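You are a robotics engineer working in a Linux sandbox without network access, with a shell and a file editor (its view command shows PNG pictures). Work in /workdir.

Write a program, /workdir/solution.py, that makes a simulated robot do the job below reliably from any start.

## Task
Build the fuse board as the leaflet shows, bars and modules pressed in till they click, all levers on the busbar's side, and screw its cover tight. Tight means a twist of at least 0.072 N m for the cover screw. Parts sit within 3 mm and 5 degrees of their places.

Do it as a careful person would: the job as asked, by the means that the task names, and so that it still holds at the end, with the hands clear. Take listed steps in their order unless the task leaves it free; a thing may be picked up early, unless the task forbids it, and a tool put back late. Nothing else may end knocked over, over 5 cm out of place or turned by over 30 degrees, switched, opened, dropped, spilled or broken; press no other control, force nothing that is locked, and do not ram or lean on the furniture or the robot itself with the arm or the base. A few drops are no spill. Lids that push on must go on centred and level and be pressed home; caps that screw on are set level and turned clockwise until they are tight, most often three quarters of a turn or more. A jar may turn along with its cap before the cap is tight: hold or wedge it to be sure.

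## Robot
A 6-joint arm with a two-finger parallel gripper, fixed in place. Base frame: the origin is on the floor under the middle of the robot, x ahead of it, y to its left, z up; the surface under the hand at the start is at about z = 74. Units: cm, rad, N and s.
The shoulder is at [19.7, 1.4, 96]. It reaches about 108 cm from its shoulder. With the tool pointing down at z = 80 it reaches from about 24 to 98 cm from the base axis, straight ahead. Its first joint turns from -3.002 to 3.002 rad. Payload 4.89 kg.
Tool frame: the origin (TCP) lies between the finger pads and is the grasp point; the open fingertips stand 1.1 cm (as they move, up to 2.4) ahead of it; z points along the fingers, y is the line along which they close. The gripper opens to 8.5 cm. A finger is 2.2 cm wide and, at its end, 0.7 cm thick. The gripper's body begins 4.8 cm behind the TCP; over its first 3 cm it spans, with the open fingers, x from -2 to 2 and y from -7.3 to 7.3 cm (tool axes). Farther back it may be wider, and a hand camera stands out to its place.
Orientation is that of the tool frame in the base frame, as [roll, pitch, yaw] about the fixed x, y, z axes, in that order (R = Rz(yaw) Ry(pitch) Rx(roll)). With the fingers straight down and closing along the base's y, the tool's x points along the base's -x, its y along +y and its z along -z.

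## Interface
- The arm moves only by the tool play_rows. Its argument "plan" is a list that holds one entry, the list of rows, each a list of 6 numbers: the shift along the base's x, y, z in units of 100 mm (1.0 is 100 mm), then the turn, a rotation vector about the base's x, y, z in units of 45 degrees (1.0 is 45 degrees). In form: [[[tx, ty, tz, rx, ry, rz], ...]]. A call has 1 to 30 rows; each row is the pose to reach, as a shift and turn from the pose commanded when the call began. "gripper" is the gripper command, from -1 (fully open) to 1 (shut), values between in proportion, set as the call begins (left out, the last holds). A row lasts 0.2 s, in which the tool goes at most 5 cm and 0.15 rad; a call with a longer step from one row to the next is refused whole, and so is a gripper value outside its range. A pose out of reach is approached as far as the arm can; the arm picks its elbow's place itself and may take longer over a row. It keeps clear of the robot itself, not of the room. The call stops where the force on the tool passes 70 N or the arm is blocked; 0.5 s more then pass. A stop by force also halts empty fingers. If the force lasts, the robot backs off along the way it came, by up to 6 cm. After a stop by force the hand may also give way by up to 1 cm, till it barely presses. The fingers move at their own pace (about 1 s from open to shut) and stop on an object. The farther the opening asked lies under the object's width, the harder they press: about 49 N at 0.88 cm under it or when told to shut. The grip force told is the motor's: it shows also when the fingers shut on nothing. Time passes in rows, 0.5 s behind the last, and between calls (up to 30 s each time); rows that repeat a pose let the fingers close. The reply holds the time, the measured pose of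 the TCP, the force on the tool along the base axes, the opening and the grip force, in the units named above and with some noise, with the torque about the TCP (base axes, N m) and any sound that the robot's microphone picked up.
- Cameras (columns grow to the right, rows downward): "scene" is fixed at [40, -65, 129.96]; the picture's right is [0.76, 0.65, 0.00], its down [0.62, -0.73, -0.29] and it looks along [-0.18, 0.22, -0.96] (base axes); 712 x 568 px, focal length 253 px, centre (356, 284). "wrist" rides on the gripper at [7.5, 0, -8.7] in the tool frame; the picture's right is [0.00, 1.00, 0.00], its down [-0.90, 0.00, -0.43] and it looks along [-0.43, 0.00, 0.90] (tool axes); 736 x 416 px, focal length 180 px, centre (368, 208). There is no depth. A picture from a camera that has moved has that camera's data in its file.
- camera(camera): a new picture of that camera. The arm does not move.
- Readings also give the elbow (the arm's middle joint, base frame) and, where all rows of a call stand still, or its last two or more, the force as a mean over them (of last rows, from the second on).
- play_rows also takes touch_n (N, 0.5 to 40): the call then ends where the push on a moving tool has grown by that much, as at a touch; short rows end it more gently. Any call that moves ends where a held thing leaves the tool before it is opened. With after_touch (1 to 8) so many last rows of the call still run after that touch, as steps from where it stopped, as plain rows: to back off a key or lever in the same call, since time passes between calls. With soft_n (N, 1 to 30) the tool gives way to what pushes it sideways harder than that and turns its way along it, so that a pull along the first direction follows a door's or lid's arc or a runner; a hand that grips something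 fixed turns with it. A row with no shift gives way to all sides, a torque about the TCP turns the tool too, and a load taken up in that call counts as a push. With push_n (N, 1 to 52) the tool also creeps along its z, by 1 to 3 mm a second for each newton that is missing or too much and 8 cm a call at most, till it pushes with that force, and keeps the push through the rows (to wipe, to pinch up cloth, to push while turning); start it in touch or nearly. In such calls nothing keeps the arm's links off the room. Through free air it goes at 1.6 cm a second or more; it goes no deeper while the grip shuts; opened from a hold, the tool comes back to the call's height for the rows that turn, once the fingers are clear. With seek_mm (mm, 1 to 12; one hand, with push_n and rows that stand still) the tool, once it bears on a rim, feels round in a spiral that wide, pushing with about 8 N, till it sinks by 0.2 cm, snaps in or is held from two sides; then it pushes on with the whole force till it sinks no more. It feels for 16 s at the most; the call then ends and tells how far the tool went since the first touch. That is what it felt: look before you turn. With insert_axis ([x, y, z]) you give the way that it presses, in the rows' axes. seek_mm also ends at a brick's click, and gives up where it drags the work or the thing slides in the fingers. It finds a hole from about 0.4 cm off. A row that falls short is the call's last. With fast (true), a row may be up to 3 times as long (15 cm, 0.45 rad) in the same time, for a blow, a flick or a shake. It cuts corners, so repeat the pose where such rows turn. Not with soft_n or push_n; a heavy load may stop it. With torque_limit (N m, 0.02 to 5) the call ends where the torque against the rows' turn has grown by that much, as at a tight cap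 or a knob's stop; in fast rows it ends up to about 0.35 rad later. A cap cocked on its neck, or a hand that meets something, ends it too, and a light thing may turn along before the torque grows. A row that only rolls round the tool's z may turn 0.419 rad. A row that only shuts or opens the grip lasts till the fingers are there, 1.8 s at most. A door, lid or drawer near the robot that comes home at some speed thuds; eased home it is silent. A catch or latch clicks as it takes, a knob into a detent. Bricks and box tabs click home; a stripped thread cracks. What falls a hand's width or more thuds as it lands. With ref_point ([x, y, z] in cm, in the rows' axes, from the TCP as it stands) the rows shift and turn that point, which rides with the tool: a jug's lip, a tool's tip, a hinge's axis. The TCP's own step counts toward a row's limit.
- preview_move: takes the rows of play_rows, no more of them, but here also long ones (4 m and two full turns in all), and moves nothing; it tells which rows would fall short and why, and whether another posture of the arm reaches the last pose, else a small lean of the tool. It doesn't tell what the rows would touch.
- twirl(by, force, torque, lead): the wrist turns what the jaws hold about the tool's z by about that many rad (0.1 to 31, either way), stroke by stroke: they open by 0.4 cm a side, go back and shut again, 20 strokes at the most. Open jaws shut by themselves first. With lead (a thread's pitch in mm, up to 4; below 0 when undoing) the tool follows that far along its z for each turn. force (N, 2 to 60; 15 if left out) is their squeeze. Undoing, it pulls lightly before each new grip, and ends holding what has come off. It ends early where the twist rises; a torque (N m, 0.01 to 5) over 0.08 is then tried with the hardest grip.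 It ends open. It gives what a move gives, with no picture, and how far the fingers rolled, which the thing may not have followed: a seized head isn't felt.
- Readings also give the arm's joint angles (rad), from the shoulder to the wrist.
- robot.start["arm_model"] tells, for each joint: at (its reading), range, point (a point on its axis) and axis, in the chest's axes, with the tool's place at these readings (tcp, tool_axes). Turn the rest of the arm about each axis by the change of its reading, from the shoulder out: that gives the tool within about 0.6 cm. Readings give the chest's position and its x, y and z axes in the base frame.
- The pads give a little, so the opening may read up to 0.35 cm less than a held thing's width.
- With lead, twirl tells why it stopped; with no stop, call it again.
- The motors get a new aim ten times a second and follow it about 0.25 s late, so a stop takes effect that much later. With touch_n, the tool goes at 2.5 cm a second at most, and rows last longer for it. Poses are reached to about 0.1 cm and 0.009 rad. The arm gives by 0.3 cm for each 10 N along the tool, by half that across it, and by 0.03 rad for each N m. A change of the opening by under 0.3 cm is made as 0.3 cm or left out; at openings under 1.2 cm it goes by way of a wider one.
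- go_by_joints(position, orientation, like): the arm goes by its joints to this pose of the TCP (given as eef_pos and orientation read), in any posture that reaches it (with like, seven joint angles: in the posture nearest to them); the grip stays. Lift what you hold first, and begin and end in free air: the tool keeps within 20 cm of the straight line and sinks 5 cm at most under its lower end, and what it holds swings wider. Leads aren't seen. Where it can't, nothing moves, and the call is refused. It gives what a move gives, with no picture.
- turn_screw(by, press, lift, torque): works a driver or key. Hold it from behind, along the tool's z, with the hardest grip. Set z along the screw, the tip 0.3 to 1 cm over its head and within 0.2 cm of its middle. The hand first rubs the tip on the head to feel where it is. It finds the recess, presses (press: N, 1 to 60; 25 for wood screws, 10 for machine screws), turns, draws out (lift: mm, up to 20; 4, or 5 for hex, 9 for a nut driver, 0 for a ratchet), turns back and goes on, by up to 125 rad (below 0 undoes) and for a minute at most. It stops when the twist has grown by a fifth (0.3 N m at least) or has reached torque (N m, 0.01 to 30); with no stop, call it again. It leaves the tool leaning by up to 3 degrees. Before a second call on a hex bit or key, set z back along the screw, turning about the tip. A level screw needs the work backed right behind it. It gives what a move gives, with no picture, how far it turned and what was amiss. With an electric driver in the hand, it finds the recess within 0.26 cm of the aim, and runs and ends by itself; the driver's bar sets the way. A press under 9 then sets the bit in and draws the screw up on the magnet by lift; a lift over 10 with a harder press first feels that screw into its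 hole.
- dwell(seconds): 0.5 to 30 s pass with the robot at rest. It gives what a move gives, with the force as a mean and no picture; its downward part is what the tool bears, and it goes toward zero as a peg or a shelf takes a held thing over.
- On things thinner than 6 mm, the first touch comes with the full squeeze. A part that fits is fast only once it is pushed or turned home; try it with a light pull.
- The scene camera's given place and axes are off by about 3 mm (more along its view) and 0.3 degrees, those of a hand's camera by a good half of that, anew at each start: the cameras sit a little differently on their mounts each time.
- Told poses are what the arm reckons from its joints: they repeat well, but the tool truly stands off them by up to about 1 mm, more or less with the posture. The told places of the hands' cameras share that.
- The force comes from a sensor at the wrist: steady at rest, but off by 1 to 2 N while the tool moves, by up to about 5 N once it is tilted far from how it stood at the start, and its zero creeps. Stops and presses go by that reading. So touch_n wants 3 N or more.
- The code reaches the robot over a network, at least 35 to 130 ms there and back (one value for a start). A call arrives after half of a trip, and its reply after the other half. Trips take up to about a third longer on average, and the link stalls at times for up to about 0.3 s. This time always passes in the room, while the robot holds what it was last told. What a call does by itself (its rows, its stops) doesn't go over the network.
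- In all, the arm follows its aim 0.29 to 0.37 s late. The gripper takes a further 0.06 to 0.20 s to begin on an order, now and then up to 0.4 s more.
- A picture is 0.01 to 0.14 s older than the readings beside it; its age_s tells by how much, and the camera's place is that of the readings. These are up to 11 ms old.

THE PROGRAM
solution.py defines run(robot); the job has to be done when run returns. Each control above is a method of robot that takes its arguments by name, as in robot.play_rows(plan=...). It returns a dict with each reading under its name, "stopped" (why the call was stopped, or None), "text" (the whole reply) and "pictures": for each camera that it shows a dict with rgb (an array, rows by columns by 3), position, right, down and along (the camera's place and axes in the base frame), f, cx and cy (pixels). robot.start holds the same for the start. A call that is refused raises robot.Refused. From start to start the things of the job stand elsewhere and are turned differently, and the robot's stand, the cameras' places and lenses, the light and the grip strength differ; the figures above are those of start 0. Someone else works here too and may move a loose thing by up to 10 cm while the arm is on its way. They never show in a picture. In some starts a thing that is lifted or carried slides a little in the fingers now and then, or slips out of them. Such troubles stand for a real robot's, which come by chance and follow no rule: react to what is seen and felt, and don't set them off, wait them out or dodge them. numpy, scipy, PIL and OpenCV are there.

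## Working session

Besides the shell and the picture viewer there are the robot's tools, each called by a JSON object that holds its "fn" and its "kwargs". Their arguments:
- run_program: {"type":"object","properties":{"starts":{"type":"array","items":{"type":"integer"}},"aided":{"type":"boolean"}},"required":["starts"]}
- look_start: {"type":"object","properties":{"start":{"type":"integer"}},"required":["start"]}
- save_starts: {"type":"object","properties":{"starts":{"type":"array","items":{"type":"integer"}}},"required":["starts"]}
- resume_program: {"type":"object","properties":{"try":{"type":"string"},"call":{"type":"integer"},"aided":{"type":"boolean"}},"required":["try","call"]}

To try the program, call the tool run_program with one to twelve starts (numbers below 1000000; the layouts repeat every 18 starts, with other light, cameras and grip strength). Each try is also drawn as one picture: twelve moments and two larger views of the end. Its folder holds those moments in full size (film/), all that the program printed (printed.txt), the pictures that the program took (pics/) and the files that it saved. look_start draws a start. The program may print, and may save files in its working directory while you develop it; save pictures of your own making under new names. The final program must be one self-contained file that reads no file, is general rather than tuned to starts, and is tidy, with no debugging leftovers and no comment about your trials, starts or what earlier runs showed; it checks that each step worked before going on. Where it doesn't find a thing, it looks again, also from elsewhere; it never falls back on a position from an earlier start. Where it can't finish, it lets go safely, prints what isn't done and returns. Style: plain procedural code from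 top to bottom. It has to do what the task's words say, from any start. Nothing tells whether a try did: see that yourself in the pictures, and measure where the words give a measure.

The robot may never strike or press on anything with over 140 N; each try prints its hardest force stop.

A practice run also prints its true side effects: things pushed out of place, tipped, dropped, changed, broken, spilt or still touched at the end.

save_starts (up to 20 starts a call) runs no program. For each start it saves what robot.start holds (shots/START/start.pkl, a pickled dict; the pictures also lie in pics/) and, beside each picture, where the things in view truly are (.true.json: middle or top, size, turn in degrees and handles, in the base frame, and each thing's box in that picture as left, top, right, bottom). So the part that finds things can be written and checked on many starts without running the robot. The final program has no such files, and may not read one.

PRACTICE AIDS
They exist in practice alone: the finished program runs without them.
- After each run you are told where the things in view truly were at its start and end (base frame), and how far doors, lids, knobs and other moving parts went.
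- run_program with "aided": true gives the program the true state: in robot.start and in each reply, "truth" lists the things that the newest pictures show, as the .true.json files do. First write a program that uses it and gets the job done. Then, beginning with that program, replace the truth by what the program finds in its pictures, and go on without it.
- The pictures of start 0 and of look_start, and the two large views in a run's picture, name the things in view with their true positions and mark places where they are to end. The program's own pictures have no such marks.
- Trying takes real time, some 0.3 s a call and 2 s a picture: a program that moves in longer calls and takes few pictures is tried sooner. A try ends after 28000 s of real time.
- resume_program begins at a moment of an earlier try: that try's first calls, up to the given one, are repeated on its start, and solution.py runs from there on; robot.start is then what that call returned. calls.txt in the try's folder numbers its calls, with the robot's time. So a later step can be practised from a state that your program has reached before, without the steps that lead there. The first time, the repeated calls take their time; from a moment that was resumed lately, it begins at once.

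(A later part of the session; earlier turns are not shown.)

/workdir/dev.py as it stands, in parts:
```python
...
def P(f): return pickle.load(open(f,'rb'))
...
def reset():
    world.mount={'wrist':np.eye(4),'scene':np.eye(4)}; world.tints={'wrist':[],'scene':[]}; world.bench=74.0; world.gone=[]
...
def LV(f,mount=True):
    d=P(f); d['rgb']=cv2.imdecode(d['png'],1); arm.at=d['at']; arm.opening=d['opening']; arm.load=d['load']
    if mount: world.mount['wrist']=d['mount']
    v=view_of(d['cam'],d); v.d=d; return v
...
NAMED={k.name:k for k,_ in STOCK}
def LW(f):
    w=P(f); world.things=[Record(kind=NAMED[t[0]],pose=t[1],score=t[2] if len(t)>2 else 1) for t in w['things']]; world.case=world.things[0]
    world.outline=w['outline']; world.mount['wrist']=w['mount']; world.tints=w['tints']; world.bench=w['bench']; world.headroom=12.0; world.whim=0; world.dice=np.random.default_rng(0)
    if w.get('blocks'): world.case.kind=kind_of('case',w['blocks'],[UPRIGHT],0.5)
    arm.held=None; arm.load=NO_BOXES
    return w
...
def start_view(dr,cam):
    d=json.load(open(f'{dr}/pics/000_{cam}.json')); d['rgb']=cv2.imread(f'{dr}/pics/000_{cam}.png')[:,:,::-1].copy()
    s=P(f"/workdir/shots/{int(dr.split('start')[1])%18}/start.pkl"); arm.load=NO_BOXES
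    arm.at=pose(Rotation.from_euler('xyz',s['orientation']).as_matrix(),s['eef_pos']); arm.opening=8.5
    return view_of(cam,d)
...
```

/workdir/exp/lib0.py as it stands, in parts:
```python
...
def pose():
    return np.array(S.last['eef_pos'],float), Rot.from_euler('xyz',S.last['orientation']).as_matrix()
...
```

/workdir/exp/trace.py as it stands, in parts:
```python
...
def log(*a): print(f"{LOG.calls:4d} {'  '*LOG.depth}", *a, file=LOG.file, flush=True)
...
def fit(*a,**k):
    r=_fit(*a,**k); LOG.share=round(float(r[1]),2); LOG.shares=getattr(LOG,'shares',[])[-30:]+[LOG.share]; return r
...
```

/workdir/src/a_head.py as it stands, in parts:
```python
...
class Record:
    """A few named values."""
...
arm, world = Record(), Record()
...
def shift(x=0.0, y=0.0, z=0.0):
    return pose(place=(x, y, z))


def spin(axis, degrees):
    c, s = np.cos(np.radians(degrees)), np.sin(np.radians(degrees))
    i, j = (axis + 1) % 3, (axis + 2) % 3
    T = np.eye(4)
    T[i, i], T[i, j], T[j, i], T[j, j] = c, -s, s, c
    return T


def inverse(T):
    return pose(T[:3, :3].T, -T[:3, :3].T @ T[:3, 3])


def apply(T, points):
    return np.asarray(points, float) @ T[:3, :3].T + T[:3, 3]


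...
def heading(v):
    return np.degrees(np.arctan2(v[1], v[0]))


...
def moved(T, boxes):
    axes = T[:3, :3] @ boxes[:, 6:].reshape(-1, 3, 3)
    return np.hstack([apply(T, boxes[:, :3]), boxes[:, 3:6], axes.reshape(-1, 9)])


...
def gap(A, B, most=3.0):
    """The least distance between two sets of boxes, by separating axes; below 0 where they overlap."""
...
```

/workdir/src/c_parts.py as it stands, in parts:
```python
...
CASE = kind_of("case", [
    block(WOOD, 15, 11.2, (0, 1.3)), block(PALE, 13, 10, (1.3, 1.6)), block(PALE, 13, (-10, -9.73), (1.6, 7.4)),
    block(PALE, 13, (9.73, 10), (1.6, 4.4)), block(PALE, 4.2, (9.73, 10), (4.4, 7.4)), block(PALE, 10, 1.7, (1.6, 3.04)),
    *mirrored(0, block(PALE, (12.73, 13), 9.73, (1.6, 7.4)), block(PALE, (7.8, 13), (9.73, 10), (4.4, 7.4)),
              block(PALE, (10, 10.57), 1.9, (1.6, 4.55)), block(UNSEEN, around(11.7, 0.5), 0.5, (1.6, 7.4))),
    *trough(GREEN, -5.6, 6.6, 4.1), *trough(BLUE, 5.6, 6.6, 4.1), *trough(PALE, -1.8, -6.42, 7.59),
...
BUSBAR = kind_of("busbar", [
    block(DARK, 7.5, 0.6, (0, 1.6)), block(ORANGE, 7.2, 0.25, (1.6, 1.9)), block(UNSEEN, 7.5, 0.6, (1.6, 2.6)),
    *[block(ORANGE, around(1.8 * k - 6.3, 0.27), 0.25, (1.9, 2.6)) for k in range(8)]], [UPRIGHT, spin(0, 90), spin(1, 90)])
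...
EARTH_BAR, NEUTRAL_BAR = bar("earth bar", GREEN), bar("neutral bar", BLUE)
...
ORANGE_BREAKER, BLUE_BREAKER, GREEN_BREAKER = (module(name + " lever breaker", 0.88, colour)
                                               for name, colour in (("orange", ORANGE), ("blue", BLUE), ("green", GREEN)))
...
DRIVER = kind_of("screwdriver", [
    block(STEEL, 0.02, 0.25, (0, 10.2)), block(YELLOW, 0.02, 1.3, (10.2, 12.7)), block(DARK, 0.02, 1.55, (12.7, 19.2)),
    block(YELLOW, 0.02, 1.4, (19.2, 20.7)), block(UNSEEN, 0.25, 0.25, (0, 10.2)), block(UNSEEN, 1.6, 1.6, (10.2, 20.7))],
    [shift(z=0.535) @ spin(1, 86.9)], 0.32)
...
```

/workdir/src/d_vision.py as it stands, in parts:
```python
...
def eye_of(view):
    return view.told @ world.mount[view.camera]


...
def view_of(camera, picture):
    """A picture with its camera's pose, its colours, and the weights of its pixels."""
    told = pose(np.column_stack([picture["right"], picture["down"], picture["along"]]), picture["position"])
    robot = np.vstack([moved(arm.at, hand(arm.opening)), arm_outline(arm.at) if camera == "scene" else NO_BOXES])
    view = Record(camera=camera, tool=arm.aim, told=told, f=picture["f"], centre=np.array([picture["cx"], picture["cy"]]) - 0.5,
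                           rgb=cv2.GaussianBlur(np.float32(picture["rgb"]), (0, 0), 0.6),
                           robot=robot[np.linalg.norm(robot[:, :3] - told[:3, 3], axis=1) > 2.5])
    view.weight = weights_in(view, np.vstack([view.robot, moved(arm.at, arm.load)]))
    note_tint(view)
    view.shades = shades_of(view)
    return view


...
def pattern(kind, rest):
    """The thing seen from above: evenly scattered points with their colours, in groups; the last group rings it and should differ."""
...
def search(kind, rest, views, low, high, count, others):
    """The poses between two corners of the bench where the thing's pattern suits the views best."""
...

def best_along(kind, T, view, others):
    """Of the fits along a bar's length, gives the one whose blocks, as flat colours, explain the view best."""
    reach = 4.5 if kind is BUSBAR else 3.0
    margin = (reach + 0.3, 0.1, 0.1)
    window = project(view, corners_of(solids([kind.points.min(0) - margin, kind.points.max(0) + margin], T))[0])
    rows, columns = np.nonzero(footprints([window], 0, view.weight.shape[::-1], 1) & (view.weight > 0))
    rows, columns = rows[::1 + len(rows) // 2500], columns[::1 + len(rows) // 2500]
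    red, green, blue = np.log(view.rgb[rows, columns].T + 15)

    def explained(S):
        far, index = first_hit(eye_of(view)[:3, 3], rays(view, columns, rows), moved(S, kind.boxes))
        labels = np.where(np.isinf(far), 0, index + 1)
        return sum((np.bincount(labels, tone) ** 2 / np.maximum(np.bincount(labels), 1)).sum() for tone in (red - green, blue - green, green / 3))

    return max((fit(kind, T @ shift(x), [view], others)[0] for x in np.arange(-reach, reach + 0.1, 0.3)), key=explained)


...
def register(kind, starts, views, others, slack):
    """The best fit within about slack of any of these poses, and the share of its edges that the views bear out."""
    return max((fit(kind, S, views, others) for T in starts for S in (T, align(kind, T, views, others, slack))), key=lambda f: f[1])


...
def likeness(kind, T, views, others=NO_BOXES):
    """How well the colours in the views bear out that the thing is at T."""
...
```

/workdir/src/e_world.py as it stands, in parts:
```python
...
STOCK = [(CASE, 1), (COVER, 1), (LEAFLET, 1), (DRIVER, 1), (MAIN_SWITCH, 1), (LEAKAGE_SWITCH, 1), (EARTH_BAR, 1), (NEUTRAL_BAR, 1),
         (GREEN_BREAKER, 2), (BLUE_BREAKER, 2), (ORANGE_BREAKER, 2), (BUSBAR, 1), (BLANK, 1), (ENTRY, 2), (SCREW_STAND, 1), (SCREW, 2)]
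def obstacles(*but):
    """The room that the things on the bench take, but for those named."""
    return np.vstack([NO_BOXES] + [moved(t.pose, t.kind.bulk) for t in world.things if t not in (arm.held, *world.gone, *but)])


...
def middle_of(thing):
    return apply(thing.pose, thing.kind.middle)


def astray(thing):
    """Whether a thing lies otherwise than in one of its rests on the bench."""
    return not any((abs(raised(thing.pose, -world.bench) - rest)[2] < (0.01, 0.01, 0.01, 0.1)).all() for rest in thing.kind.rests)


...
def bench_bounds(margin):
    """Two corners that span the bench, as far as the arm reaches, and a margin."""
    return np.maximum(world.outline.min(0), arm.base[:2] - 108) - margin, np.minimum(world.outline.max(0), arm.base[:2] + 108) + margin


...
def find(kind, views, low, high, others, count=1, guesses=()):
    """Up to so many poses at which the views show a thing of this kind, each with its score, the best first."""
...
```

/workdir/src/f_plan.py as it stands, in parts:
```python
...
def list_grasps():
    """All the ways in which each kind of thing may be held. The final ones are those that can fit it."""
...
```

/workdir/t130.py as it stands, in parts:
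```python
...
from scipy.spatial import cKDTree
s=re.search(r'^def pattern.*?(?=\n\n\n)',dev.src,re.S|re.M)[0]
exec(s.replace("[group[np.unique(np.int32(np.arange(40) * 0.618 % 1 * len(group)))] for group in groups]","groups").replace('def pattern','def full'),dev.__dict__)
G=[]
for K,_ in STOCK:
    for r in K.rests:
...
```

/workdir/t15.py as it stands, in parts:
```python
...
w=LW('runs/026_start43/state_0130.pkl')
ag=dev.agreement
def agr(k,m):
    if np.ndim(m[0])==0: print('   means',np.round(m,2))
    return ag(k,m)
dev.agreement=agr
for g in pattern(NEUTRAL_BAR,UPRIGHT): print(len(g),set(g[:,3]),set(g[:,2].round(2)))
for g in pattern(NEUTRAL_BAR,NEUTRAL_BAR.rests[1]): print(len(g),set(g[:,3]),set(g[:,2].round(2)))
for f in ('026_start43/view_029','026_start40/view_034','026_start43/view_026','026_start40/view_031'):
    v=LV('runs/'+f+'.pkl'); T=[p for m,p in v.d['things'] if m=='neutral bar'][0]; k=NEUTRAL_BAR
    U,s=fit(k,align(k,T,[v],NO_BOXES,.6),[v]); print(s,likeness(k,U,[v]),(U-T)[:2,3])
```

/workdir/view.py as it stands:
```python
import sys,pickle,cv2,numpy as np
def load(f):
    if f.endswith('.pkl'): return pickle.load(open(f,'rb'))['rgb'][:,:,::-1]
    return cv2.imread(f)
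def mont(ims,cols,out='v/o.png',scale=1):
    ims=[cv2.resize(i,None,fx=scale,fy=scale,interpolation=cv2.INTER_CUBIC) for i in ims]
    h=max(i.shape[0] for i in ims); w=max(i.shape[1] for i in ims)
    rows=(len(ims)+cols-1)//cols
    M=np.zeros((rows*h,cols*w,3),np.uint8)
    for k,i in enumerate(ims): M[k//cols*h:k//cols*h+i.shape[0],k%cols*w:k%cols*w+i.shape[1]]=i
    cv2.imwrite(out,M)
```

```bash
cd /workdir && grep -h "find orange\|find cable" runs/055_start175/log.txt | head -4 | cut -c1-150;  grep -h "find orange\|find cable" runs/055_start178/log.txt | head -5 | cut -c1-150
cat > t132.py <<'E'
from dev import *
import dev,re,os
list_grasps()
R=[]
for dr in sorted(sum((glob.glob(p) for p in sys.argv[1:]),[])):
    st=sorted(glob.glob(dr+'/state_0*')); reset(); w=LW(st[0]); arm.base=w['base']
    L=open(dr+'/log.txt').read().split('\n')
    for a,b in zip(L,L[1:]):
        m=re.search(r'confirm (.*) (True|False) view (\d+) \[(.*?)\]',b); k=re.search(r'find (.*?) (\[.*\])',a)
        if not m or not k or m[1] in('screw','case') or k[1]!=m[1]: continue
        kind=NAMED[m[1]]; v=LV(f'{dr}/view_{int(m[3]):03d}.pkl'); old=eval(k[2])
        e=eye_of(v); p=e[:3,3]+e[:3,2]*(15+kind.radius)
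        if abs(p[2]-74)>8.5 or e[2,2]>-0.75: continue
        ths=[Record(kind=NAMED[n],pose=T) for n,T in v.d['things']]
        if old:
            me=min((t for t in ths if t.kind is kind),key=lambda t:np.linalg.norm(middle_of(t)-p),default=None)
        else: me=min((t for t in ths if t.kind is kind),key=lambda t:np.linalg.norm(middle_of(t)-p),default=None)
        near=me is not None and np.linalg.norm(middle_of(me)[:2]-p[:2])<4
        place=middle_of(me) if near else p
        world.things=[t for t in ths if not(near and t is me)]
        r=find(kind,[v],place[:2]-3,place[:2]+3,obstacles(),1,[me.pose] if near and not astray(me) else [])
        least=0.15 if kind in (CASE,EARTH_BAR,NEUTRAL_BAR,DRIVER) else 0.33
        ok=bool(r) and r[0][0]>least; d=np.linalg.norm(r[0][1][:2,3]-old[0][1]) if r and old else -1
        if ok and old and m[2]=='True': R.append(r[0][0]/old[0][0])
        if ok!=(m[2]=='True') or ok and d>0.3: print(dr[-3:],'view',m[3],kind.name,m[2],old,'->',[(round(float(s),2),T[:2,3].round(1).tolist()) for s,T in r],flush=True)
print(len(R),np.percentile(R,[0,5,50,95,100]).round(2))
E
export OMP_NUM_THREADS=1 OPENBLAS_NUM_THREADS=1
(python t132.py 'runs/055_start17[0-4]' > v/o1.txt 2>&1 &) ; timeout 560 python t132.py 'runs/055_start17[5-9]' > v/o2.txt 2>&1; sleep 20; cat v/o1.txt v/o2.txt
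```

```text
  39    find orange lever breaker [(0.25, [55.8, -35.2]), (0.21, [31.8, -29.0])]
  39    find cable entry [(0.36, [48.7, -10.4]), (0.3, [44.3, -16.6])]
  45      find orange lever breaker [(0.75, [55.9, -35.2])]
  47      find orange lever breaker [(0.84, [31.7, -29.0])]
  40    find orange lever breaker [(0.19, [36.5, -58.2]), (0.17, [11.5, -63.1])]
  40    find cable entry [(0.33, [61.4, -6.9]), (0.26, [28.9, -35.3])]
  55      find orange lever breaker [(0.67, [36.4, -58.1])]
  57      find orange lever breaker [(0.77, [11.6, -63.1])]
  59      find cable entry [(0.7, [29.2, -35.2])]
170 view 18 orange lever breaker True [(0.82, [28.1, -67.4])] -> []
170 view 19 busbar True [(0.74, [46.8, -33.9])] -> []
170 view 26 busbar True [(0.75, [46.8, -33.9])] -> []
170 view 33 neutral bar True [(0.72, [35.8, -40.6])] -> []
170 view 36 neutral bar True [(0.25, [74.2, -24.0])] -> []
170 view 43 earth bar True [(0.69, [22.5, -56.4])] -> []
170 view 46 earth bar True [(0.31, [74.7, -24.7])] -> []
170 view 53 cable entry True [(0.55, [65.4, -19.0])] -> []
170 view 60 cable entry True [(0.75, [69.2, -9.1])] -> []
170 view 67 main switch True [(0.85, [30.9, -45.8])] -> []
170 view 70 main switch True [(0.76, [74.1, -24.0])] -> []
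170 view 77 earth leakage switch True [(0.88, [22.4, -68.0])] -> []
170 view 80 earth leakage switch True [(0.71, [74.2, -24.1])] -> []
170 view 87 orange lever breaker True [(0.92, [42.4, -57.2])] -> []
170 view 94 orange lever breaker True [(0.89, [28.1, -67.3])] -> []
170 view 101 blue lever breaker True [(0.92, [41.6, -66.1])] -> []
170 view 108 blue lever breaker True [(0.9, [43.3, -83.6])] -> []
170 view 111 blue lever breaker True [(0.85, [74.1, -24.0])] -> []
170 view 118 green lever breaker True [(0.91, [30.9, -63.1])] -> []
170 view 125 green lever breaker True [(0.84, [42.0, -74.5])] -> []
170 view 132 blanking module True [(0.73, [78.6, -30.3])] -> [(0.12, [89.8, -33.3])]
170 view 135 blanking module True [(0.8, [36.7, -58.0])] -> []
170 view 138 blanking module True [(0.85, [35.1, -61.0])] -> []
170 view 145 cover True [(0.62, [95.2, -20.2])] -> []
170 view 173 screwdriver True [(0.56, [70.3, -17.3])] -> []
170 view 176 screwdriver True [(0.63, [78.3, -7.6])] -> []
170 view 182 screwdriver True [(0.6, [78.3, -7.5])] -> []
170 view 183 screwdriver True [(0.59, [78.4, -7.5])] -> []
170 view 186 screwdriver True [(0.58, [70.5, -17.3])] -> []
171 view 77 blanking module True [(0.44, [71.4, -80.0])] -> []
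171 view 82 busbar True [(0.85, [40.6, -37.9])] -> []
171 view 88 busbar True [(0.74, [54.1, -76.0])] -> []
171 view 91 blanking module True [(0.38, [74.3, -84.9])] -> [(0.33, [71.2, -81.0])]
171 view 98 neutral bar True [(0.78, [38.7, -93.5])] -> []
171 view 102 neutral bar True [(0.76, [42.8, -89.7])] -> []
171 view 104 neutral bar True [(0.84, [42.8, -89.7])] -> []
171 view 107 neutral bar True [(0.64, [53.1, -76.9])] -> []
171 view 110 neutral bar True [(0.38, [41.9, -53.0])] -> []
171 view 117 earth bar True [(0.79, [29.2, -46.5])] -> []
171 view 122 earth bar True [(0.59, [37.3, -83.9])] -> []
171 view 124 earth bar True [(0.51, [37.2, -83.9])] -> []
171 view 131 cable entry True [(0.87, [52.7, -23.8])] -> [(0.49, [60.1, -26.3])]
171 view 138 cable entry True [(0.8, [60.1, -26.4])] -> []
171 view 145 main switch True [(0.92, [10.9, -69.1])] -> []
171 view 148 main switch True [(0.87, [43.0, -65.2])] -> []
171 view 155 earth leakage switch True [(0.87, [22.0, -58.2])] -> []
171 view 158 earth leakage switch True [(0.74, [41.9, -53.1])] -> []
171 view 165 orange lever breaker True [(0.91, [29.1, -65.6])] -> []
171 view 172 orange lever breaker True [(0.87, [50.3, -61.0])] -> []
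171 view 179 blue lever breaker True [(0.94, [35.1, -57.3])] -> []
171 view 186 blue lever breaker True [(0.95, [28.1, -70.9])] -> []
171 view 193 green lever breaker True [(0.92, [32.2, -61.7])] -> []
171 view 200 green lever breaker True [(0.94, [38.5, -73.1])] -> []
171 view 210 blanking module True [(0.4, [68.0, -75.8])] -> []
171 view 215 blanking module True [(0.39, [71.8, -79.5])] -> []
171 view 217 blanking module True [(0.34, [72.6, -80.4])] -> []
171 view 222 blanking module True [(0.57, [72.9, -80.3])] -> []
171 view 228 blanking module True [(0.71, [77.4, -84.4])] -> []
171 view 233 blanking module True [(0.72, [75.5, -82.4])] -> []
171 view 237 blanking module True [(0.35, [70.8, -77.9])] -> []
171 view 241 blanking module True [(0.38, [67.7, -74.3])] -> []
172 view 22 busbar True [(0.67, [39.0, -36.1])] -> []
172 view 32 neutral bar True [(0.75, [16.2, -80.6])] -> []
172 view 36 neutral bar True [(0.72, [12.3, -80.8])] -> []
172 view 38 neutral bar True [(0.64, [12.3, -80.8])] -> []
172 view 41 neutral bar True [(0.6, [11.7, -75.2])] -> []
172 view 44 neutral bar True [(0.26, [70.0, -33.0])] -> []
172 view 51 earth bar True [(0.81, [33.3, -57.0])] -> []
172 view 54 earth bar True [(0.77, [11.5, -75.2])] -> []
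172 view 57 earth bar True [(0.44, [70.0, -33.0])] -> []
172 view 64 cable entry True [(0.69, [47.8, -38.4])] -> []
172 view 71 cable entry True [(0.74, [62.2, -21.9])] -> []
172 view 78 main switch True [(0.87, [41.8, -62.4])] -> []
172 view 85 earth leakage switch True [(0.84, [53.0, -85.7])] -> []
172 view 88 earth leakage switch True [(0.88, [32.9, -58.7])] -> []
172 view 91 earth leakage switch True [(0.61, [70.3, -32.8])] -> []
172 view 98 orange lever breaker True [(0.88, [27.2, -75.6])] -> []
172 view 105 orange lever breaker True [(0.86, [49.7, -70.5])] -> []
172 view 112 blue lever breaker True [(0.91, [37.9, -66.8])] -> []
172 view 119 blue lever breaker True [(0.89, [27.3, -82.0])] -> []
172 view 126 green lever breaker True [(0.91, [28.1, -68.9])] -> []
172 view 133 green lever breaker True [(0.86, [42.0, -86.4])] -> []
172 view 136 green lever breaker True [(0.92, [37.0, -66.0])] -> []
172 view 143 blanking module True [(0.77, [58.0, -27.8])] -> []
172 view 146 blanking module True [(0.81, [39.4, -63.5])] -> []
172 view 149 blanking module True [(0.85, [37.1, -66.0])] -> []
172 view 156 cover True [(0.78, [88.6, -28.8])] -> []
172 view 184 screwdriver True [(0.58, [69.6, -23.6])] -> []
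172 view 187 screwdriver True [(0.57, [89.8, -21.0])] -> []
172 view 194 screwdriver True [(0.59, [90.1, -21.1])] -> []
172 view 199 screwdriver True [(0.59, [90.0, -21.1])] -> []
172 view 200 screwdriver True [(0.51, [90.1, -21.4])] -> []
172 view 203 screwdriver True [(0.61, [69.3, -23.3])] -> []
173 view 18 main switch True [(0.91, [21.1, -52.5])] -> []
173 view 19 green lever breaker True [(0.95, [37.1, -57.9])] -> []
173 view 20 blue lever breaker True [(0.92, [41.7, -73.9])] -> []
173 view 21 blue lever breaker True [(0.94, [37.6, -50.8])] -> []
173 view 22 orange lever breaker True [(0.96, [48.3, -61.2])] -> []
173 view 23 orange lever breaker True [(0.93, [34.2, -63.8])] -> []
173 view 30 busbar True [(0.81, [49.6, -48.9])] -> []
173 view 33 busbar True [(0.82, [49.7, -50.8])] -> []
173 view 43 neutral bar True [(0.82, [32.8, -81.6])] -> []
173 view 46 neutral bar True [(0.87, [50.0, -52.8])] -> []
173 view 49 neutral bar True [(0.32, [26.0, -63.9])] -> []
173 view 56 earth bar True [(0.76, [39.5, -39.2])] -> []
173 view 59 earth bar True [(0.88, [50.1, -52.7])] -> []
173 view 62 earth bar True [(0.4, [25.9, -63.8])] -> []
173 view 69 cable entry True [(0.79, [45.0, -30.2])] -> []
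173 view 76 cable entry True [(0.72, [94.1, 7.9])] -> []
173 view 83 main switch True [(0.9, [21.1, -52.5])] -> []
173 view 86 main switch True [(0.91, [53.4, -73.7])] -> []
173 view 89 main switch True [(0.91, [49.0, -52.0])] -> []
173 view 96 earth leakage switch True [(0.93, [68.6, -60.7])] -> []
173 view 99 earth leakage switch True [(0.92, [68.4, -57.1])] -> []
173 view 102 earth leakage switch True [(0.83, [48.9, -52.1])] -> []
173 view 109 orange lever breaker True [(0.95, [34.2, -63.7])] -> []
173 view 116 orange lever breaker True [(0.96, [48.3, -61.2])] -> []
173 view 123 blue lever breaker True [(0.94, [37.7, -50.8])] -> []
173 view 130 blue lever breaker True [(0.92, [41.7, -73.8])] -> []
173 view 137 green lever breaker True [(0.94, [37.1, -57.9])] -> []
173 view 144 green lever breaker True [(0.91, [45.1, -68.8])] -> []
173 view 151 blanking module True [(0.8, [61.8, -13.0])] -> []
173 view 154 blanking module True [(0.82, [44.8, -57.4])] -> []
173 view 157 blanking module True [(0.86, [44.0, -54.0])] -> []
173 view 164 cover True [(0.77, [93.4, -17.3])] -> []
173 view 192 screwdriver True [(0.65, [72.5, -13.0])] -> []
173 view 195 screwdriver True [(0.59, [51.6, -46.7])] -> []
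173 view 202 screwdriver True [(0.61, [51.6, -46.7])] -> []
173 view 203 screwdriver True [(0.63, [51.6, -46.7])] -> []
173 view 206 screwdriver True [(0.61, [72.8, -13.0])] -> []
174 view 22 busbar True [(0.8, [50.5, -43.4])] -> []
174 view 28 busbar True [(0.68, [43.0, -60.1])] -> []
174 view 35 neutral bar True [(0.66, [44.3, -93.2])] -> []
174 view 38 neutral bar True [(0.7, [71.0, -31.7])] -> []
174 view 41 neutral bar True [(0.29, [49.0, -40.9])] -> []
174 view 48 earth bar True [(0.88, [23.4, -66.0])] -> []
174 view 51 earth bar True [(0.46, [72.1, -30.9])] -> []
174 view 58 cable entry True [(0.89, [35.6, -46.2])] -> []
174 view 65 cable entry True [(0.84, [65.0, -17.7])] -> [(0.08, [68.9, -21.7])]
174 view 72 main switch True [(0.94, [17.7, -82.6])] -> []
174 view 75 main switch True [(0.93, [46.3, -61.9])] -> []
174 view 78 main switch True [(0.87, [43.0, -59.9])] -> []
174 view 85 earth leakage switch True [(0.89, [33.2, -55.0])] -> []
174 view 88 earth leakage switch True [(0.86, [43.0, -60.0])] -> []
174 view 95 orange lever breaker True [(0.93, [29.1, -73.5])] -> []
174 view 102 orange lever breaker True [(0.89, [55.7, -71.1])] -> []
174 view 109 blue lever breaker True [(0.91, [44.1, -70.3])] -> []
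174 view 116 blue lever breaker True [(0.9, [51.1, -81.7])] -> []
174 view 119 blue lever breaker True [(0.84, [40.1, -63.0])] -> []
174 view 126 green lever breaker True [(0.93, [31.6, -70.4])] -> []
174 view 133 green lever breaker True [(0.94, [39.8, -80.7])] -> []
174 view 140 blanking module True [(0.77, [62.0, -28.8])] -> [(0.06, [69.3, -32.0])]
174 view 143 blanking module True [(0.86, [39.0, -64.1])] -> []
174 view 150 cover True [(0.81, [89.8, -27.0])] -> []
174 view 178 screwdriver True [(0.59, [67.9, -24.7])] -> []
174 view 181 screwdriver True [(0.64, [93.1, -18.6])] -> []
174 view 193 screwdriver True [(0.54, [93.3, -18.8])] -> []
174 view 201 screwdriver True [(0.58, [93.6, -18.6])] -> []
174 view 208 screwdriver True [(0.59, [93.8, -18.1])] -> []
174 view 215 screwdriver True [(0.62, [93.9, -18.3])] -> []
174 view 220 screwdriver True [(0.6, [93.7, -17.9])] -> []
174 view 221 screwdriver True [(0.64, [93.7, -17.9])] -> []
174 view 224 screwdriver True [(0.6, [68.2, -24.7])] -> []
1 [0.56 0.56 0.56 0.56 0.56]
175 view 18 green lever breaker True [(0.74, [54.0, -41.1])] -> []
175 view 19 blue lever breaker True [(0.79, [41.1, -22.9])] -> []
175 view 20 orange lever breaker True [(0.75, [55.9, -35.2])] -> []
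175 view 21 orange lever breaker True [(0.84, [31.7, -29.0])] -> []
175 view 22 cable entry True [(0.53, [44.4, -16.7])] -> []
175 view 29 busbar True [(0.61, [36.8, -12.6])] -> []
175 view 39 neutral bar True [(0.65, [33.2, -46.6])] -> []
175 view 42 neutral bar True [(0.18, [56.0, -53.9])] -> []
175 view 49 earth bar True [(0.68, [63.4, -26.9])] -> []
175 view 53 earth bar True [(0.66, [62.2, -28.0])] -> [(0.11, [65.6, -31.1])]
175 view 55 earth bar True [(0.69, [62.2, -28.1])] -> []
175 view 58 earth bar True [(0.61, [85.3, 1.8])] -> []
175 view 61 earth bar True [(0.27, [56.0, -54.0])] -> []
175 view 68 cable entry True [(0.71, [44.4, -16.7])] -> []
175 view 75 cable entry True [(0.46, [48.5, -10.5])] -> []
175 view 82 main switch True [(0.8, [51.6, -25.2])] -> []
175 view 85 main switch True [(0.8, [67.7, -32.8])] -> []
175 view 88 main switch True [(0.69, [65.0, -29.9])] -> []
175 view 95 earth leakage switch True [(0.93, [68.8, -53.2])] -> []
175 view 98 earth leakage switch True [(0.66, [65.0, -29.8])] -> []
175 view 105 orange lever breaker True [(0.8, [31.7, -29.0])] -> []
175 view 112 orange lever breaker True [(0.78, [55.9, -35.2])] -> []
175 view 119 blue lever breaker True [(0.8, [41.2, -22.9])] -> []
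175 view 126 blue lever breaker True [(0.86, [48.9, -45.4])] -> []
175 view 133 green lever breaker True [(0.84, [42.2, -34.7])] -> []
175 view 140 green lever breaker True [(0.84, [54.0, -41.1])] -> []
175 view 147 blanking module True [(0.64, [72.1, 11.5])] -> []
175 view 150 blanking module True [(0.78, [55.1, -44.1])] -> []
175 view 192 screwdriver True [(0.5, [84.8, 19.7])] -> []
175 view 195 screwdriver True [(0.54, [62.5, -21.0])] -> []
175 view 203 screwdriver True [(0.48, [63.1, -21.3])] -> []
175 view 204 screwdriver True [(0.51, [63.1, -21.3])] -> []
175 view 208 screwdriver True [(0.61, [83.7, 14.5])] -> []
175 view 209 screwdriver True [(0.56, [83.6, 14.6])] -> []
175 view 210 screwdriver True [(0.54, [83.6, 14.5])] -> []
175 view 213 screwdriver True [(0.52, [85.0, 19.6])] -> []
176 view 24 busbar True [(0.74, [41.1, -42.9])] -> []
176 view 34 neutral bar True [(0.82, [20.9, -69.5])] -> []
176 view 37 neutral bar True [(0.33, [28.0, -60.0])] -> []
176 view 44 earth bar True [(0.79, [50.7, -53.1])] -> []
176 view 47 earth bar True [(0.69, [28.9, -59.1])] -> []
176 view 50 earth bar True [(0.56, [47.0, -42.9])] -> []
176 view 57 cable entry True [(0.65, [35.0, -32.8])] -> []
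176 view 64 cable entry True [(0.67, [61.2, -7.0])] -> [(0.06, [69.9, -6.2])]
176 view 71 main switch True [(0.94, [47.5, -66.3])] -> []
176 view 74 main switch True [(0.92, [30.6, -57.3])] -> []
176 view 77 main switch True [(0.93, [51.9, -60.0])] -> []
176 view 84 earth leakage switch True [(0.93, [28.1, -71.5])] -> []
176 view 87 earth leakage switch True [(0.92, [28.9, -56.3])] -> []
176 view 90 earth leakage switch True [(0.88, [52.0, -59.9])] -> []
176 view 97 orange lever breaker True [(0.91, [22.1, -48.7])] -> []
176 view 104 orange lever breaker True [(0.92, [56.7, -49.6])] -> []
176 view 111 blue lever breaker True [(0.87, [42.4, -53.3])] -> []
176 view 118 blue lever breaker True [(0.89, [43.4, -77.4])] -> []
176 view 125 green lever breaker True [(0.96, [32.2, -47.2])] -> []
176 view 132 green lever breaker True [(0.94, [39.1, -65.1])] -> []
176 view 139 blanking module True [(0.79, [55.1, -12.4])] -> []
176 view 146 cover True [(0.81, [87.6, -13.4])] -> []
176 view 171 screwdriver True [(0.63, [69.6, -8.2])] -> []
176 view 174 screwdriver True [(0.67, [53.2, -41.0])] -> []
176 view 179 screwdriver True [(0.68, [53.2, -40.9])] -> []
176 view 180 screwdriver True [(0.69, [53.1, -40.9])] -> []
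176 view 183 screwdriver True [(0.62, [69.4, -7.9])] -> []
177 view 18 neutral bar True [(0.72, [20.4, -71.0])] -> []
177 view 19 green lever breaker True [(0.96, [38.9, -62.0])] -> []
177 view 20 blue lever breaker True [(0.93, [36.1, -51.7])] -> []
177 view 21 orange lever breaker True [(0.92, [43.4, -58.8])] -> []
177 view 28 busbar True [(0.81, [29.5, -38.7])] -> []
177 view 34 busbar True [(0.74, [61.1, -58.0])] -> []
177 view 41 neutral bar True [(0.73, [20.4, -71.0])] -> []
177 view 44 neutral bar True [(0.3, [60.9, -58.1])] -> []
177 view 51 earth bar True [(0.85, [16.9, -57.6])] -> []
177 view 54 earth bar True [(0.69, [62.2, -57.7])] -> []
177 view 57 earth bar True [(0.45, [60.9, -58.1])] -> []
177 view 64 cable entry True [(0.77, [61.8, -2.9])] -> [(0.08, [70.0, -5.5])]
177 view 71 cable entry True [(0.63, [66.1, -0.4])] -> [(0.06, [71.9, -3.9])]
177 view 78 main switch True [(0.9, [39.5, -44.0])] -> []
177 view 81 main switch True [(0.91, [80.9, -34.6])] -> []
177 view 84 main switch True [(0.85, [51.0, -55.0])] -> []
177 view 91 earth leakage switch True [(0.9, [57.3, -68.7])] -> []
177 view 94 earth leakage switch True [(0.78, [58.0, -64.0])] -> []
177 view 101 orange lever breaker True [(0.89, [28.7, -61.8])] -> []
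177 view 108 orange lever breaker True [(0.87, [43.5, -58.7])] -> []
177 view 115 blue lever breaker True [(0.96, [36.1, -51.7])] -> []
177 view 122 blue lever breaker True [(0.93, [39.7, -75.4])] -> []
177 view 129 green lever breaker True [(0.87, [24.8, -52.2])] -> []
177 view 136 green lever breaker True [(0.96, [38.9, -62.0])] -> []
177 view 143 blanking module True [(0.83, [58.4, -5.3])] -> [(0.07, [66.9, -13.2])]
177 view 146 blanking module True [(0.79, [41.8, -52.6])] -> []
177 view 149 blanking module True [(0.88, [40.9, -56.1])] -> []
177 view 156 cover True [(0.77, [84.4, -18.1])] -> []
177 view 181 screwdriver True [(0.67, [69.6, -8.2])] -> []
177 view 184 screwdriver True [(0.63, [82.1, 2.2])] -> []
177 view 189 screwdriver True [(0.59, [82.1, 1.9])] -> []
177 view 190 screwdriver True [(0.63, [82.1, 2.0])] -> []
177 view 193 screwdriver True [(0.64, [69.4, -8.2])] -> []
178 view 19 main switch True [(0.79, [16.5, -81.4])] -> []
178 view 20 earth bar True [(0.66, [13.9, -53.0])] -> []
178 view 21 green lever breaker True [(0.78, [41.7, -69.0])] -> []
178 view 22 green lever breaker True [(0.81, [26.9, -68.6])] -> []
178 view 23 blue lever breaker True [(0.82, [31.9, -81.1])] -> []
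178 view 24 blue lever breaker True [(0.64, [29.8, -62.0])] -> []
178 view 25 orange lever breaker True [(0.67, [36.4, -58.1])] -> []
178 view 26 orange lever breaker True [(0.77, [11.6, -63.1])] -> []
178 view 27 cable entry True [(0.7, [29.2, -35.2])] -> []
178 view 34 busbar True [(0.71, [36.2, -34.1])] -> []
178 view 40 busbar True [(0.65, [55.0, -62.9])] -> []
178 view 47 neutral bar True [(0.71, [26.0, -47.7])] -> []
178 view 50 neutral bar True [(0.2, [29.0, -53.1])] -> []
178 view 57 earth bar True [(0.65, [13.9, -53.0])] -> []
178 view 60 earth bar True [(0.89, [29.8, -53.9])] -> []
178 view 63 earth bar True [(0.33, [29.0, -53.1])] -> []
178 view 70 cable entry True [(0.66, [29.3, -35.2])] -> []
178 view 77 cable entry True [(0.56, [61.7, -6.9])] -> []
178 view 82 cable entry True [(0.68, [49.8, -67.0])] -> []
178 view 84 cable entry True [(0.55, [49.8, -66.9])] -> []
178 view 91 main switch True [(0.86, [16.5, -81.4])] -> []
178 view 97 main switch True [(0.88, [20.9, -77.8])] -> []
178 view 101 main switch True [(0.66, [19.5, -74.9])] -> []
178 view 103 main switch True [(0.83, [19.5, -74.8])] -> []
178 view 106 main switch True [(0.8, [22.0, -63.5])] -> []
178 view 109 main switch True [(0.7, [73.9, -37.9])] -> []
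178 view 116 earth leakage switch True [(0.87, [43.1, -77.4])] -> []
178 view 119 earth leakage switch True [(0.86, [52.7, -78.0])] -> []
178 view 122 earth leakage switch True [(0.76, [36.0, -73.1])] -> []
178 view 129 orange lever breaker True [(0.76, [11.6, -63.1])] -> []
178 view 136 orange lever breaker True [(0.76, [36.4, -58.1])] -> []
178 view 143 blue lever breaker True [(0.83, [29.8, -61.9])] -> []
178 view 150 blue lever breaker True [(0.8, [31.9, -81.1])] -> []
178 view 157 green lever breaker True [(0.83, [26.8, -68.6])] -> []
178 view 164 green lever breaker True [(0.8, [41.7, -69.0])] -> []
178 view 171 blanking module True [(0.77, [53.2, -9.7])] -> [(0.06, [67.7, -15.1])]
178 view 174 blanking module True [(0.79, [31.0, -61.0])] -> []
178 view 181 cover True [(0.7, [81.0, -21.5])] -> []
178 view 209 screwdriver True [(0.55, [62.2, -17.1])] -> []
178 view 215 screwdriver True [(0.61, [61.8, -17.1])] -> []
179 view 18 green lever breaker True [(0.95, [24.2, -56.4])] -> []
179 view 19 green lever breaker True [(0.94, [33.8, -84.3])] -> []
179 view 20 blue lever breaker True [(0.97, [23.5, -62.8])] -> []
179 view 21 orange lever breaker True [(0.94, [15.7, -76.7])] -> []
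179 view 28 busbar True [(0.81, [32.9, -41.7])] -> []
179 view 31 busbar True [(0.85, [75.7, -45.8])] -> []
179 view 37 busbar True [(0.85, [70.0, -47.9])] -> []
179 view 44 neutral bar True [(0.71, [19.6, -89.5])] -> []
179 view 47 neutral bar True [(0.79, [74.7, 6.1])] -> []
179 view 50 neutral bar True [(0.38, [60.0, -32.9])] -> []
179 view 57 earth bar True [(0.88, [2.6, -63.6])] -> []
179 view 60 earth bar False [(0.1, [2.0, -66.9])] -> [(0.64, [-0.6, -70.4])]
179 view 63 earth bar True [(0.77, [-1.4, -71.4])] -> []
179 view 66 earth bar True [(0.56, [56.1, -29.1])] -> []
179 view 73 cable entry True [(0.51, [32.4, -32.2])] -> []
179 view 80 cable entry True [(0.73, [56.7, -11.4])] -> []
179 view 87 main switch True [(0.91, [34.1, -68.4])] -> []
179 view 90 main switch True [(0.8, [60.1, -33.0])] -> []
179 view 97 earth leakage switch True [(0.92, [16.8, -56.1])] -> []
179 view 100 earth leakage switch True [(0.93, [69.0, -51.7])] -> []
179 view 103 earth leakage switch True [(0.83, [60.0, -33.0])] -> []
179 view 110 orange lever breaker True [(0.92, [34.0, -63.1])] -> []
179 view 117 orange lever breaker True [(0.93, [15.7, -76.7])] -> []
179 view 124 blue lever breaker True [(0.96, [23.5, -62.8])] -> []
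179 view 131 blue lever breaker True [(0.97, [21.8, -76.6])] -> []
179 view 138 green lever breaker True [(0.94, [24.2, -56.4])] -> []
179 view 145 green lever breaker True [(0.94, [33.8, -84.3])] -> []
179 view 152 blanking module True [(0.88, [54.2, -19.9])] -> [(0.12, [60.5, -24.2])]
179 view 155 blanking module True [(0.88, [24.0, -65.0])] -> []
179 view 162 cover True [(0.78, [78.2, -24.9])] -> []
179 view 193 screwdriver True [(0.72, [59.6, -22.6])] -> []
179 view 199 screwdriver True [(0.68, [59.8, -22.5])] -> []
Traceback (most recent call last):
  File "/workdir/t132.py", line 26, in <module>
    print(len(R),np.percentile(R,[0,5,50,95,100]).round(2))
                 ~~~~~~~~~~~~~^^^^^^^^^^^^^^^^^^^
IndexError: index -1 is out of bounds for axis 0 with size 0
```

```bash
cd /workdir && python - <<'E'
s=open('t132.py').read()
a=s.index("        e=eye_of(v)"); b=s.index("        world.things=[t for")
s=s[:a]+'''        if not old or m[2]=='False': continue
        ths=[Record(kind=NAMED[n],pose=T) for n,T in v.d['things']]
        me=min((t for t in ths if t.kind is kind),key=lambda t:np.linalg.norm(t.pose[:2,3]-old[0][1]),default=None)
        near=me is not None and np.linalg.norm(me.pose[:2,3]-old[0][1])<3
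        if not near: continue
        place=middle_of(me)
'''+s[b:]
open('t132.py','w').write(s)
E
export OMP_NUM_THREADS=1 OPENBLAS_NUM_THREADS=1
(python t132.py 'runs/055_start17[0-4]' > v/o1.txt 2>&1 &) ; timeout 560 python t132.py 'runs/055_start17[5-9]' > v/o2.txt 2>&1; sleep 20; tail -n 12 v/o1.txt v/o2.txt | cut -c1-150
```

```text
==> v/o1.txt <==
171 view 217 blanking module True [(0.34, [72.6, -80.4])] -> []
172 view 200 screwdriver True [(0.51, [90.1, -21.4])] -> [(0.6, [90.0, -21.1])]
174 view 41 neutral bar True [(0.29, [49.0, -40.9])] -> []
174 view 193 screwdriver True [(0.54, [93.3, -18.8])] -> [(0.63, [93.2, -18.5])]
174 view 201 screwdriver True [(0.58, [93.6, -18.6])] -> [(0.62, [93.6, -18.3])]
153 [0.83 0.95 1.   1.07 1.22]

==> v/o2.txt <==
167 [0.9  0.97 1.   1.08 1.21]
```

```bash
cd /workdir && cat > t133.py <<'E'
from dev import *
import dev,re,os
list_grasps()
new=dev.pattern
exec(re.search(r'^def pattern.*?(?=\n\n\n)',open('bak/src_055/d_vision.py').read(),re.S|re.M)[0],dev.__dict__); old=dev.pattern
dr='runs/055_start174'; reset(); w=LW(sorted(glob.glob(dr+'/state_0*'))[0]); arm.base=w['base']
v=LV(dr+'/view_041.pkl'); ths=[Record(kind=NAMED[n],pose=T) for n,T in v.d['things']]; me=[t for t in ths if t.kind is NEUTRAL_BAR][0]; print(me.pose[:3].round(2),astray(me))
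world.things=[t for t in ths if t is not me]; place=middle_of(me)
for f in (old,new):
    dev.pattern=f
    for g in ([],[me.pose]):
        print([(round(float(s),2),T[:2,3].round(1).tolist()) for s,T in find(me.kind,[v],place[:2]-3,place[:2]+3,obstacles(),1,g)])
for dr in ('runs/055_start175','runs/055_start178'):
    reset(); w=LW(sorted(glob.glob(dr+'/state_0*'))[0]); arm.base=w['base']; ref=list(world.things); vs=[start_view(dr,'scene')]
    for f in sorted(glob.glob(dr+'/view_*'))[:20]:
        d=P(f)
        if len(d['things'])>3: break
        if d['position'][2]-74>32.5: vs.append(LV(f,False))
    names=[k for k,_ in STOCK]; world.things=[t for t in ref if names.index(t.kind)<names.index(ORANGE_BREAKER)]
    for f in (old,new):
        dev.pattern=f
        print(dr[-3:],[(round(float(s),2),T[:2,3].round(1).tolist()) for s,T in find(ORANGE_BREAKER,vs,*bench_bounds(3),obstacles(),2)],[(round(float(s),2),T[:2,3].round(1).tolist()) for s,T in find(ORANGE_BREAKER,vs,*bench_bounds(3),obstacles(),4)])
E
python t133.py 2>&1 | tail -12 | cut -c1-250
```

```text
[[ -0.71  -0.71   0.    48.96]
 [  0.71  -0.71   0.   -41.02]
 [  0.     0.     1.    74.  ]] False
[(0.29, [49.0, -40.9])]
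[(0.29, [49.0, -40.9])]
[]
[]
Traceback (most recent call last):
  File "/workdir/t133.py", line 19, in <module>
    names=[k for k,_ in STOCK]; world.things=[t for t in ref if names.index(t.kind)<names.index(ORANGE_BREAKER)]
                                                                ~~~~~~~~~~~^^^^^^^^
ValueError: <dev.Record object at 0x7fcdb4195230> is not in list
```

```bash
cd /workdir && python - <<'E'
s=open('t133.py').read()
s=s.replace("names.index(t.kind)<names.index(ORANGE_BREAKER)","t.kind in names[1:names.index(ORANGE_BREAKER)] or t is ref[0]")
s=s.replace("for dr in ('runs","""ag=dev.agreement
def ag2(k,m):
    print(np.round(m,2)); return ag(k,m)
dev.agreement=ag2
for f in (old,new):
    dev.pattern=f; T,sh=register(me.kind,[me.pose],[v],obstacles(),.6); print(sh,likeness(me.kind,T,[v],obstacles()),[(len(g),np.unique(g[:,3])) for g in f(me.kind,pose(T[:3,:3]))])
    g=f(me.kind,pose(T[:3,:3]))[0]; print(np.round(np.sort((g[:,:3]@T[:3,:3])[:,1]),2)[::3])
dev.agreement=ag
for dr in ('runs""")
open('t133.py','w').write(s)
E
python t133.py 2>&1 | tail -9 | cut -c1-250
```

```text
  0.49  0.5 ]
[0.3  1.   0.01]
0.5250386333633767 0.5759217023695686 [(40, array([10.])), (40, array([12.])), (40, array([12.]))]
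[-0.48 -0.48 -0.4  -0.39 -0.38 -0.3  -0.12 -0.04  0.14  0.22  0.4   0.41
  0.49  0.5 ]
175 [(0.27, [55.8, -35.2]), (0.09, [91.8, -45.5])] [(0.27, [55.8, -35.2]), (0.09, [95.1, -49.4]), (0.07, [118.7, -24.4]), (0.07, [56.6, -81.6])]
175 [(0.23, [55.8, -35.2]), (0.18, [100.2, -42.1])] [(0.23, [55.8, -35.2]), (0.18, [100.2, -42.1]), (0.07, [118.7, -24.4]), (0.07, [85.6, -55.2])]
178 [(0.17, [11.5, -63.1]), (0.16, [36.5, -58.2])] [(0.17, [11.5, -63.1]), (0.16, [36.5, -58.2]), (0.1, [69.5, -91.1]), (0.07, [57.3, -13.1])]
178 [(0.14, [11.5, -63.1]), (0.09, [67.5, -91.0])] [(0.16, [36.5, -58.2]), (0.14, [11.5, -63.1]), (0.09, [67.5, -91.0]), (0.06, [112.2, -50.9])]
```

```bash
cd /workdir && python - <<'E'
s=open('t133.py').read()
s=s[:s.index("for f in (old,new):")]+'''
lk=dev.likeness
def lk2(k,T,*a):
    r=lk(k,T,*a); print('  ',T[:3,3].round(1),round(heading(T[:3,0]),1),round(r,2),round(gap(moved(T,k.bulk),obstacles()),2)); return r
dev.likeness=lk2; dev.pattern=new
print(find(me.kind,[v],place[:2]-3,place[:2]+3,obstacles(),1,[me.pose]))
'''
open('t134.py','w').write(s)
E
python t134.py 2>&1 | tail -14 | cut -c1-200
```

```text
[[ -0.71  -0.71   0.    48.96]
 [  0.71  -0.71   0.   -41.02]
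 [  0.     0.     1.    74.  ]] False
   [ 49.3 -41.3  74. ] 134.7 0.06 3.0
   [ 49.3 -41.3  74. ] 134.7 0.06 3.0
   [ 49.3 -41.3  74. ] -45.3 0.06 3.0
   [ 49.3 -41.3  74. ] 134.7 0.06 3.0
   [ 49.3 -41.3  74. ] 134.7 0.06 3.0
   [ 49.3 -41.3  74. ] -45.3 0.06 3.0
   [ 49.3 -41.3  74. ] -45.3 0.06 3.0
   [ 47.1 -41.1  74. ] 169.6 0.16 3.0
[]
```

```bash
cd /workdir && cat > t135.py <<'E'
from dev import *
import dev,re,os
list_grasps()
s=re.search(r'^def best_along.*?(?=\n\n\n)',dev.src,re.S|re.M)[0]
s=s[:s.index('    return max((fit')]+"    return [(S,sh,explained(S)) for S,sh in (fit(kind, T @ shift(x), [view], others) for x in np.arange(-reach, reach + 0.1, 0.3))]"
exec(s.replace('def best_along','def along_all'),dev.__dict__)
out=[]
for dr in sorted(glob.glob('runs/055_*')+glob.glob('runs/04[1-6]_*')):
    st=sorted(glob.glob(dr+'/state_0*'))
    if not st or not os.path.exists(dr+'/log.txt'): continue
    reset(); w=LW(st[0]); arm.base=w['base']
    for b in open(dr+'/log.txt'):
        m=re.search(r'confirm (.* bar|busbar) (True) view (\d+) \[(.*?)\] yaw (\S+) up \[(.*?)\]',b)
        if not m or not os.path.exists(f'{dr}/view_{int(m[3]):03d}.pkl'): continue
        kind=NAMED[m[1]]; up=np.array(m[6].split(),float)
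        if kind is BUSBAR or up[2]<0.5: continue
        v=LV(f'{dr}/view_{int(m[3]):03d}.pkl'); T=shift(*np.array(m[4].split(),float))@spin(2,float(m[5]))
        ths=[Record(kind=NAMED[n],pose=S) for n,S in v.d['things']]; me=[t for t in ths if t.kind is kind]
        world.things=[t for t in ths if t.kind is not kind]; o=obstacles()
        prior=(inverse(T)@me[0].pose)[0,3] if me and me[0].pose[2,2]>0.9 else None
        tr=None
        if v.d['truth']:
            q=[q for q in v.d['truth'] if kind.name in q['name']]
            if q: tr=apply(inverse(T),np.array(q[0]['centre']))[0]
        A=dev.along_all(kind,T,v,o)
        out.append(dict(dr=dr,n=int(m[3]),kind=kind.name,prior=prior,tr=tr,rows=np.array([((inverse(T)@S)[0,3],sh,e,likeness(kind,S,[v],o)) for S,sh,e in A])))
pickle.dump(out,open('along.pkl','wb')); print(len(out))
for o in out:
    if o['dr'].endswith('174') and o['n']==41: r=o['rows'].copy(); r[:,2]-=r[:,2].max(); print(r.round(2)[5:16].tolist())
E
time python t135.py 2>&1 | tail -5 | cut -c1-700
```

```text
109
[[-1.4, 0.47, -2.61, 0.09], [-1.25, 0.43, -3.44, 0.12], [-0.91, 0.44, -4.2, 0.5], [-0.53, 0.48, -0.5, 0.11], [-0.36, 0.46, -0.59, 0.14], [0.0, 0.54, 0.0, 0.54], [0.39, 0.53, -1.58, 0.08], [0.54, 0.47, -2.0, 0.14], [0.88, 0.46, -2.25, 0.44], [1.31, 0.47, -3.04, 0.07], [1.37, 0.45, -2.31, 0.08]]
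real	1m0.016s
user	0m59.466s
sys	0m0.664s
```

```bash
cd /workdir && cat > t136.py <<'E'
import pickle,numpy as np
O=pickle.load(open('along.pkl','rb'))
print(sum(o['tr'] is not None for o in O),sum(o['prior'] is not None for o in O))
rules={'expl':lambda r:r[:,2],'lik':lambda r:r[:,1]*r[:,3],'filt':lambda r:r[:,2]-1e3*(r[:,3]<0.6*r[:,3].max()),'sum5':lambda r:r[:,2]+5*r[:,3],'sum10':lambda r:r[:,2]+10*r[:,3]}
P={k:np.array([o['rows'][f(o['rows']).argmax(),0] for o in O]) for k,f in rules.items()}
for i,o in enumerate(O):
    p=[P[k][i] for k in rules]
    if max(abs(np.array(p)[[0,2,3,4]]))>0.25 or (o['prior'] is not None and abs(o['prior'])>0.4): print(o['dr'][5:],o['n'],o['kind'][:5],'prior',o['prior'] and round(o['prior'],2),'tr',o['tr'] and round(o['tr'],2),np.round(p,2),'maxlik',o['rows'][:,3].max().round(2))
E
python t136.py | tail -32 | cut -c1-140
```

```text
88 108
041_start75 38 neutr prior -0.12 tr -0.05 [-0.39  0.    0.    0.    0.  ] maxlik 0.63
042_start92 39 neutr prior -0.1 tr 0.12 [ 2.7  -0.    2.7   0.91  0.91] maxlik 0.42
042_start96 44 neutr prior -2.74 tr -2.69 [-1.77 -2.74 -1.77 -1.77 -1.77] maxlik 0.58
042_start96 49 neutr prior -2.72 tr 0.08 [0. 0. 0. 0. 0.] maxlik 0.77
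045_start110 37 neutr prior -0.13 tr 0.01 [ 2.72 -0.    2.72 -0.   -0.  ] maxlik 0.57
046_start127 51 earth prior -0.08 tr -0.02 [-0.93 -0.   -0.93 -0.93 -0.93] maxlik 0.91
046_start129 68 neutr prior 0.05 tr 0.03 [ 0.88 -0.    0.88 -0.   -0.  ] maxlik 0.62
```

```bash
cd /workdir && cat > t136.py <<'E'
import pickle,numpy as np
O=pickle.load(open('along.pkl','rb'))
rules={'expl':lambda r:r[:,2],'lik':lambda r:r[:,1]*r[:,3],'share':lambda r:r[:,1]}
for c in (10,20,40,80,160): rules[f'sl{c}']=lambda r,c=c:r[:,2]+c*r[:,3]*r[:,1]
for c in (3,6,12,24): rules[f'log{c}']=lambda r,c=c:r[:,2]+c*np.log(r[:,3]*r[:,1]+1e-3)
for k,f in rules.items():
    e=np.array([o['rows'][f(o['rows']).argmax(),0]-(o['tr'] if o['tr'] is not None else 0) for o in O])
    m=[]
    for o in O:
        r=o['rows']; s=f(r); ok=abs(r[:,0]-(o['tr'] or 0))<0.3
        if ok.any(): m.append((s[ok].max()-s[~ok].max())/s.std())
    print(k,(abs(e)>0.3).sum(),[(O[i]['dr'][-3:],O[i]['n'],float(e[i].round(1))) for i in np.nonzero(abs(e)>0.3)[0]][:7],np.percentile(m,[3,10,50]).round(2))
E
python t136.py | cut -c1-220
```

```text
expl 6 [('t75', 38, -0.3), ('t92', 39, 2.6), ('t96', 44, 0.9), ('110', 37, 2.7), ('127', 51, -0.9), ('129', 68, 0.9)] [-0.11  0.25  0.89]
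lik 0 [] [0.22 0.29 0.73]
share 2 [('t93', 57, 0.5), ('178', 63, -0.4)] [0.29 0.44 1.07]
sl10 1 [('t96', 44, 0.9)] [0.24 0.58 1.04]
sl20 1 [('t96', 44, 0.9)] [0.29 0.64 1.04]
sl40 0 [] [0.4  0.63 0.96]
sl80 0 [] [0.4  0.54 0.88]
sl160 0 [] [0.38 0.42 0.84]
log3 1 [('t96', 44, 0.9)] [0.18 0.48 0.83]
log6 1 [('t96', 44, 0.9)] [0.2  0.39 0.67]
log12 0 [] [0.2  0.31 0.52]
log24 0 [] [0.16 0.23 0.44]
```

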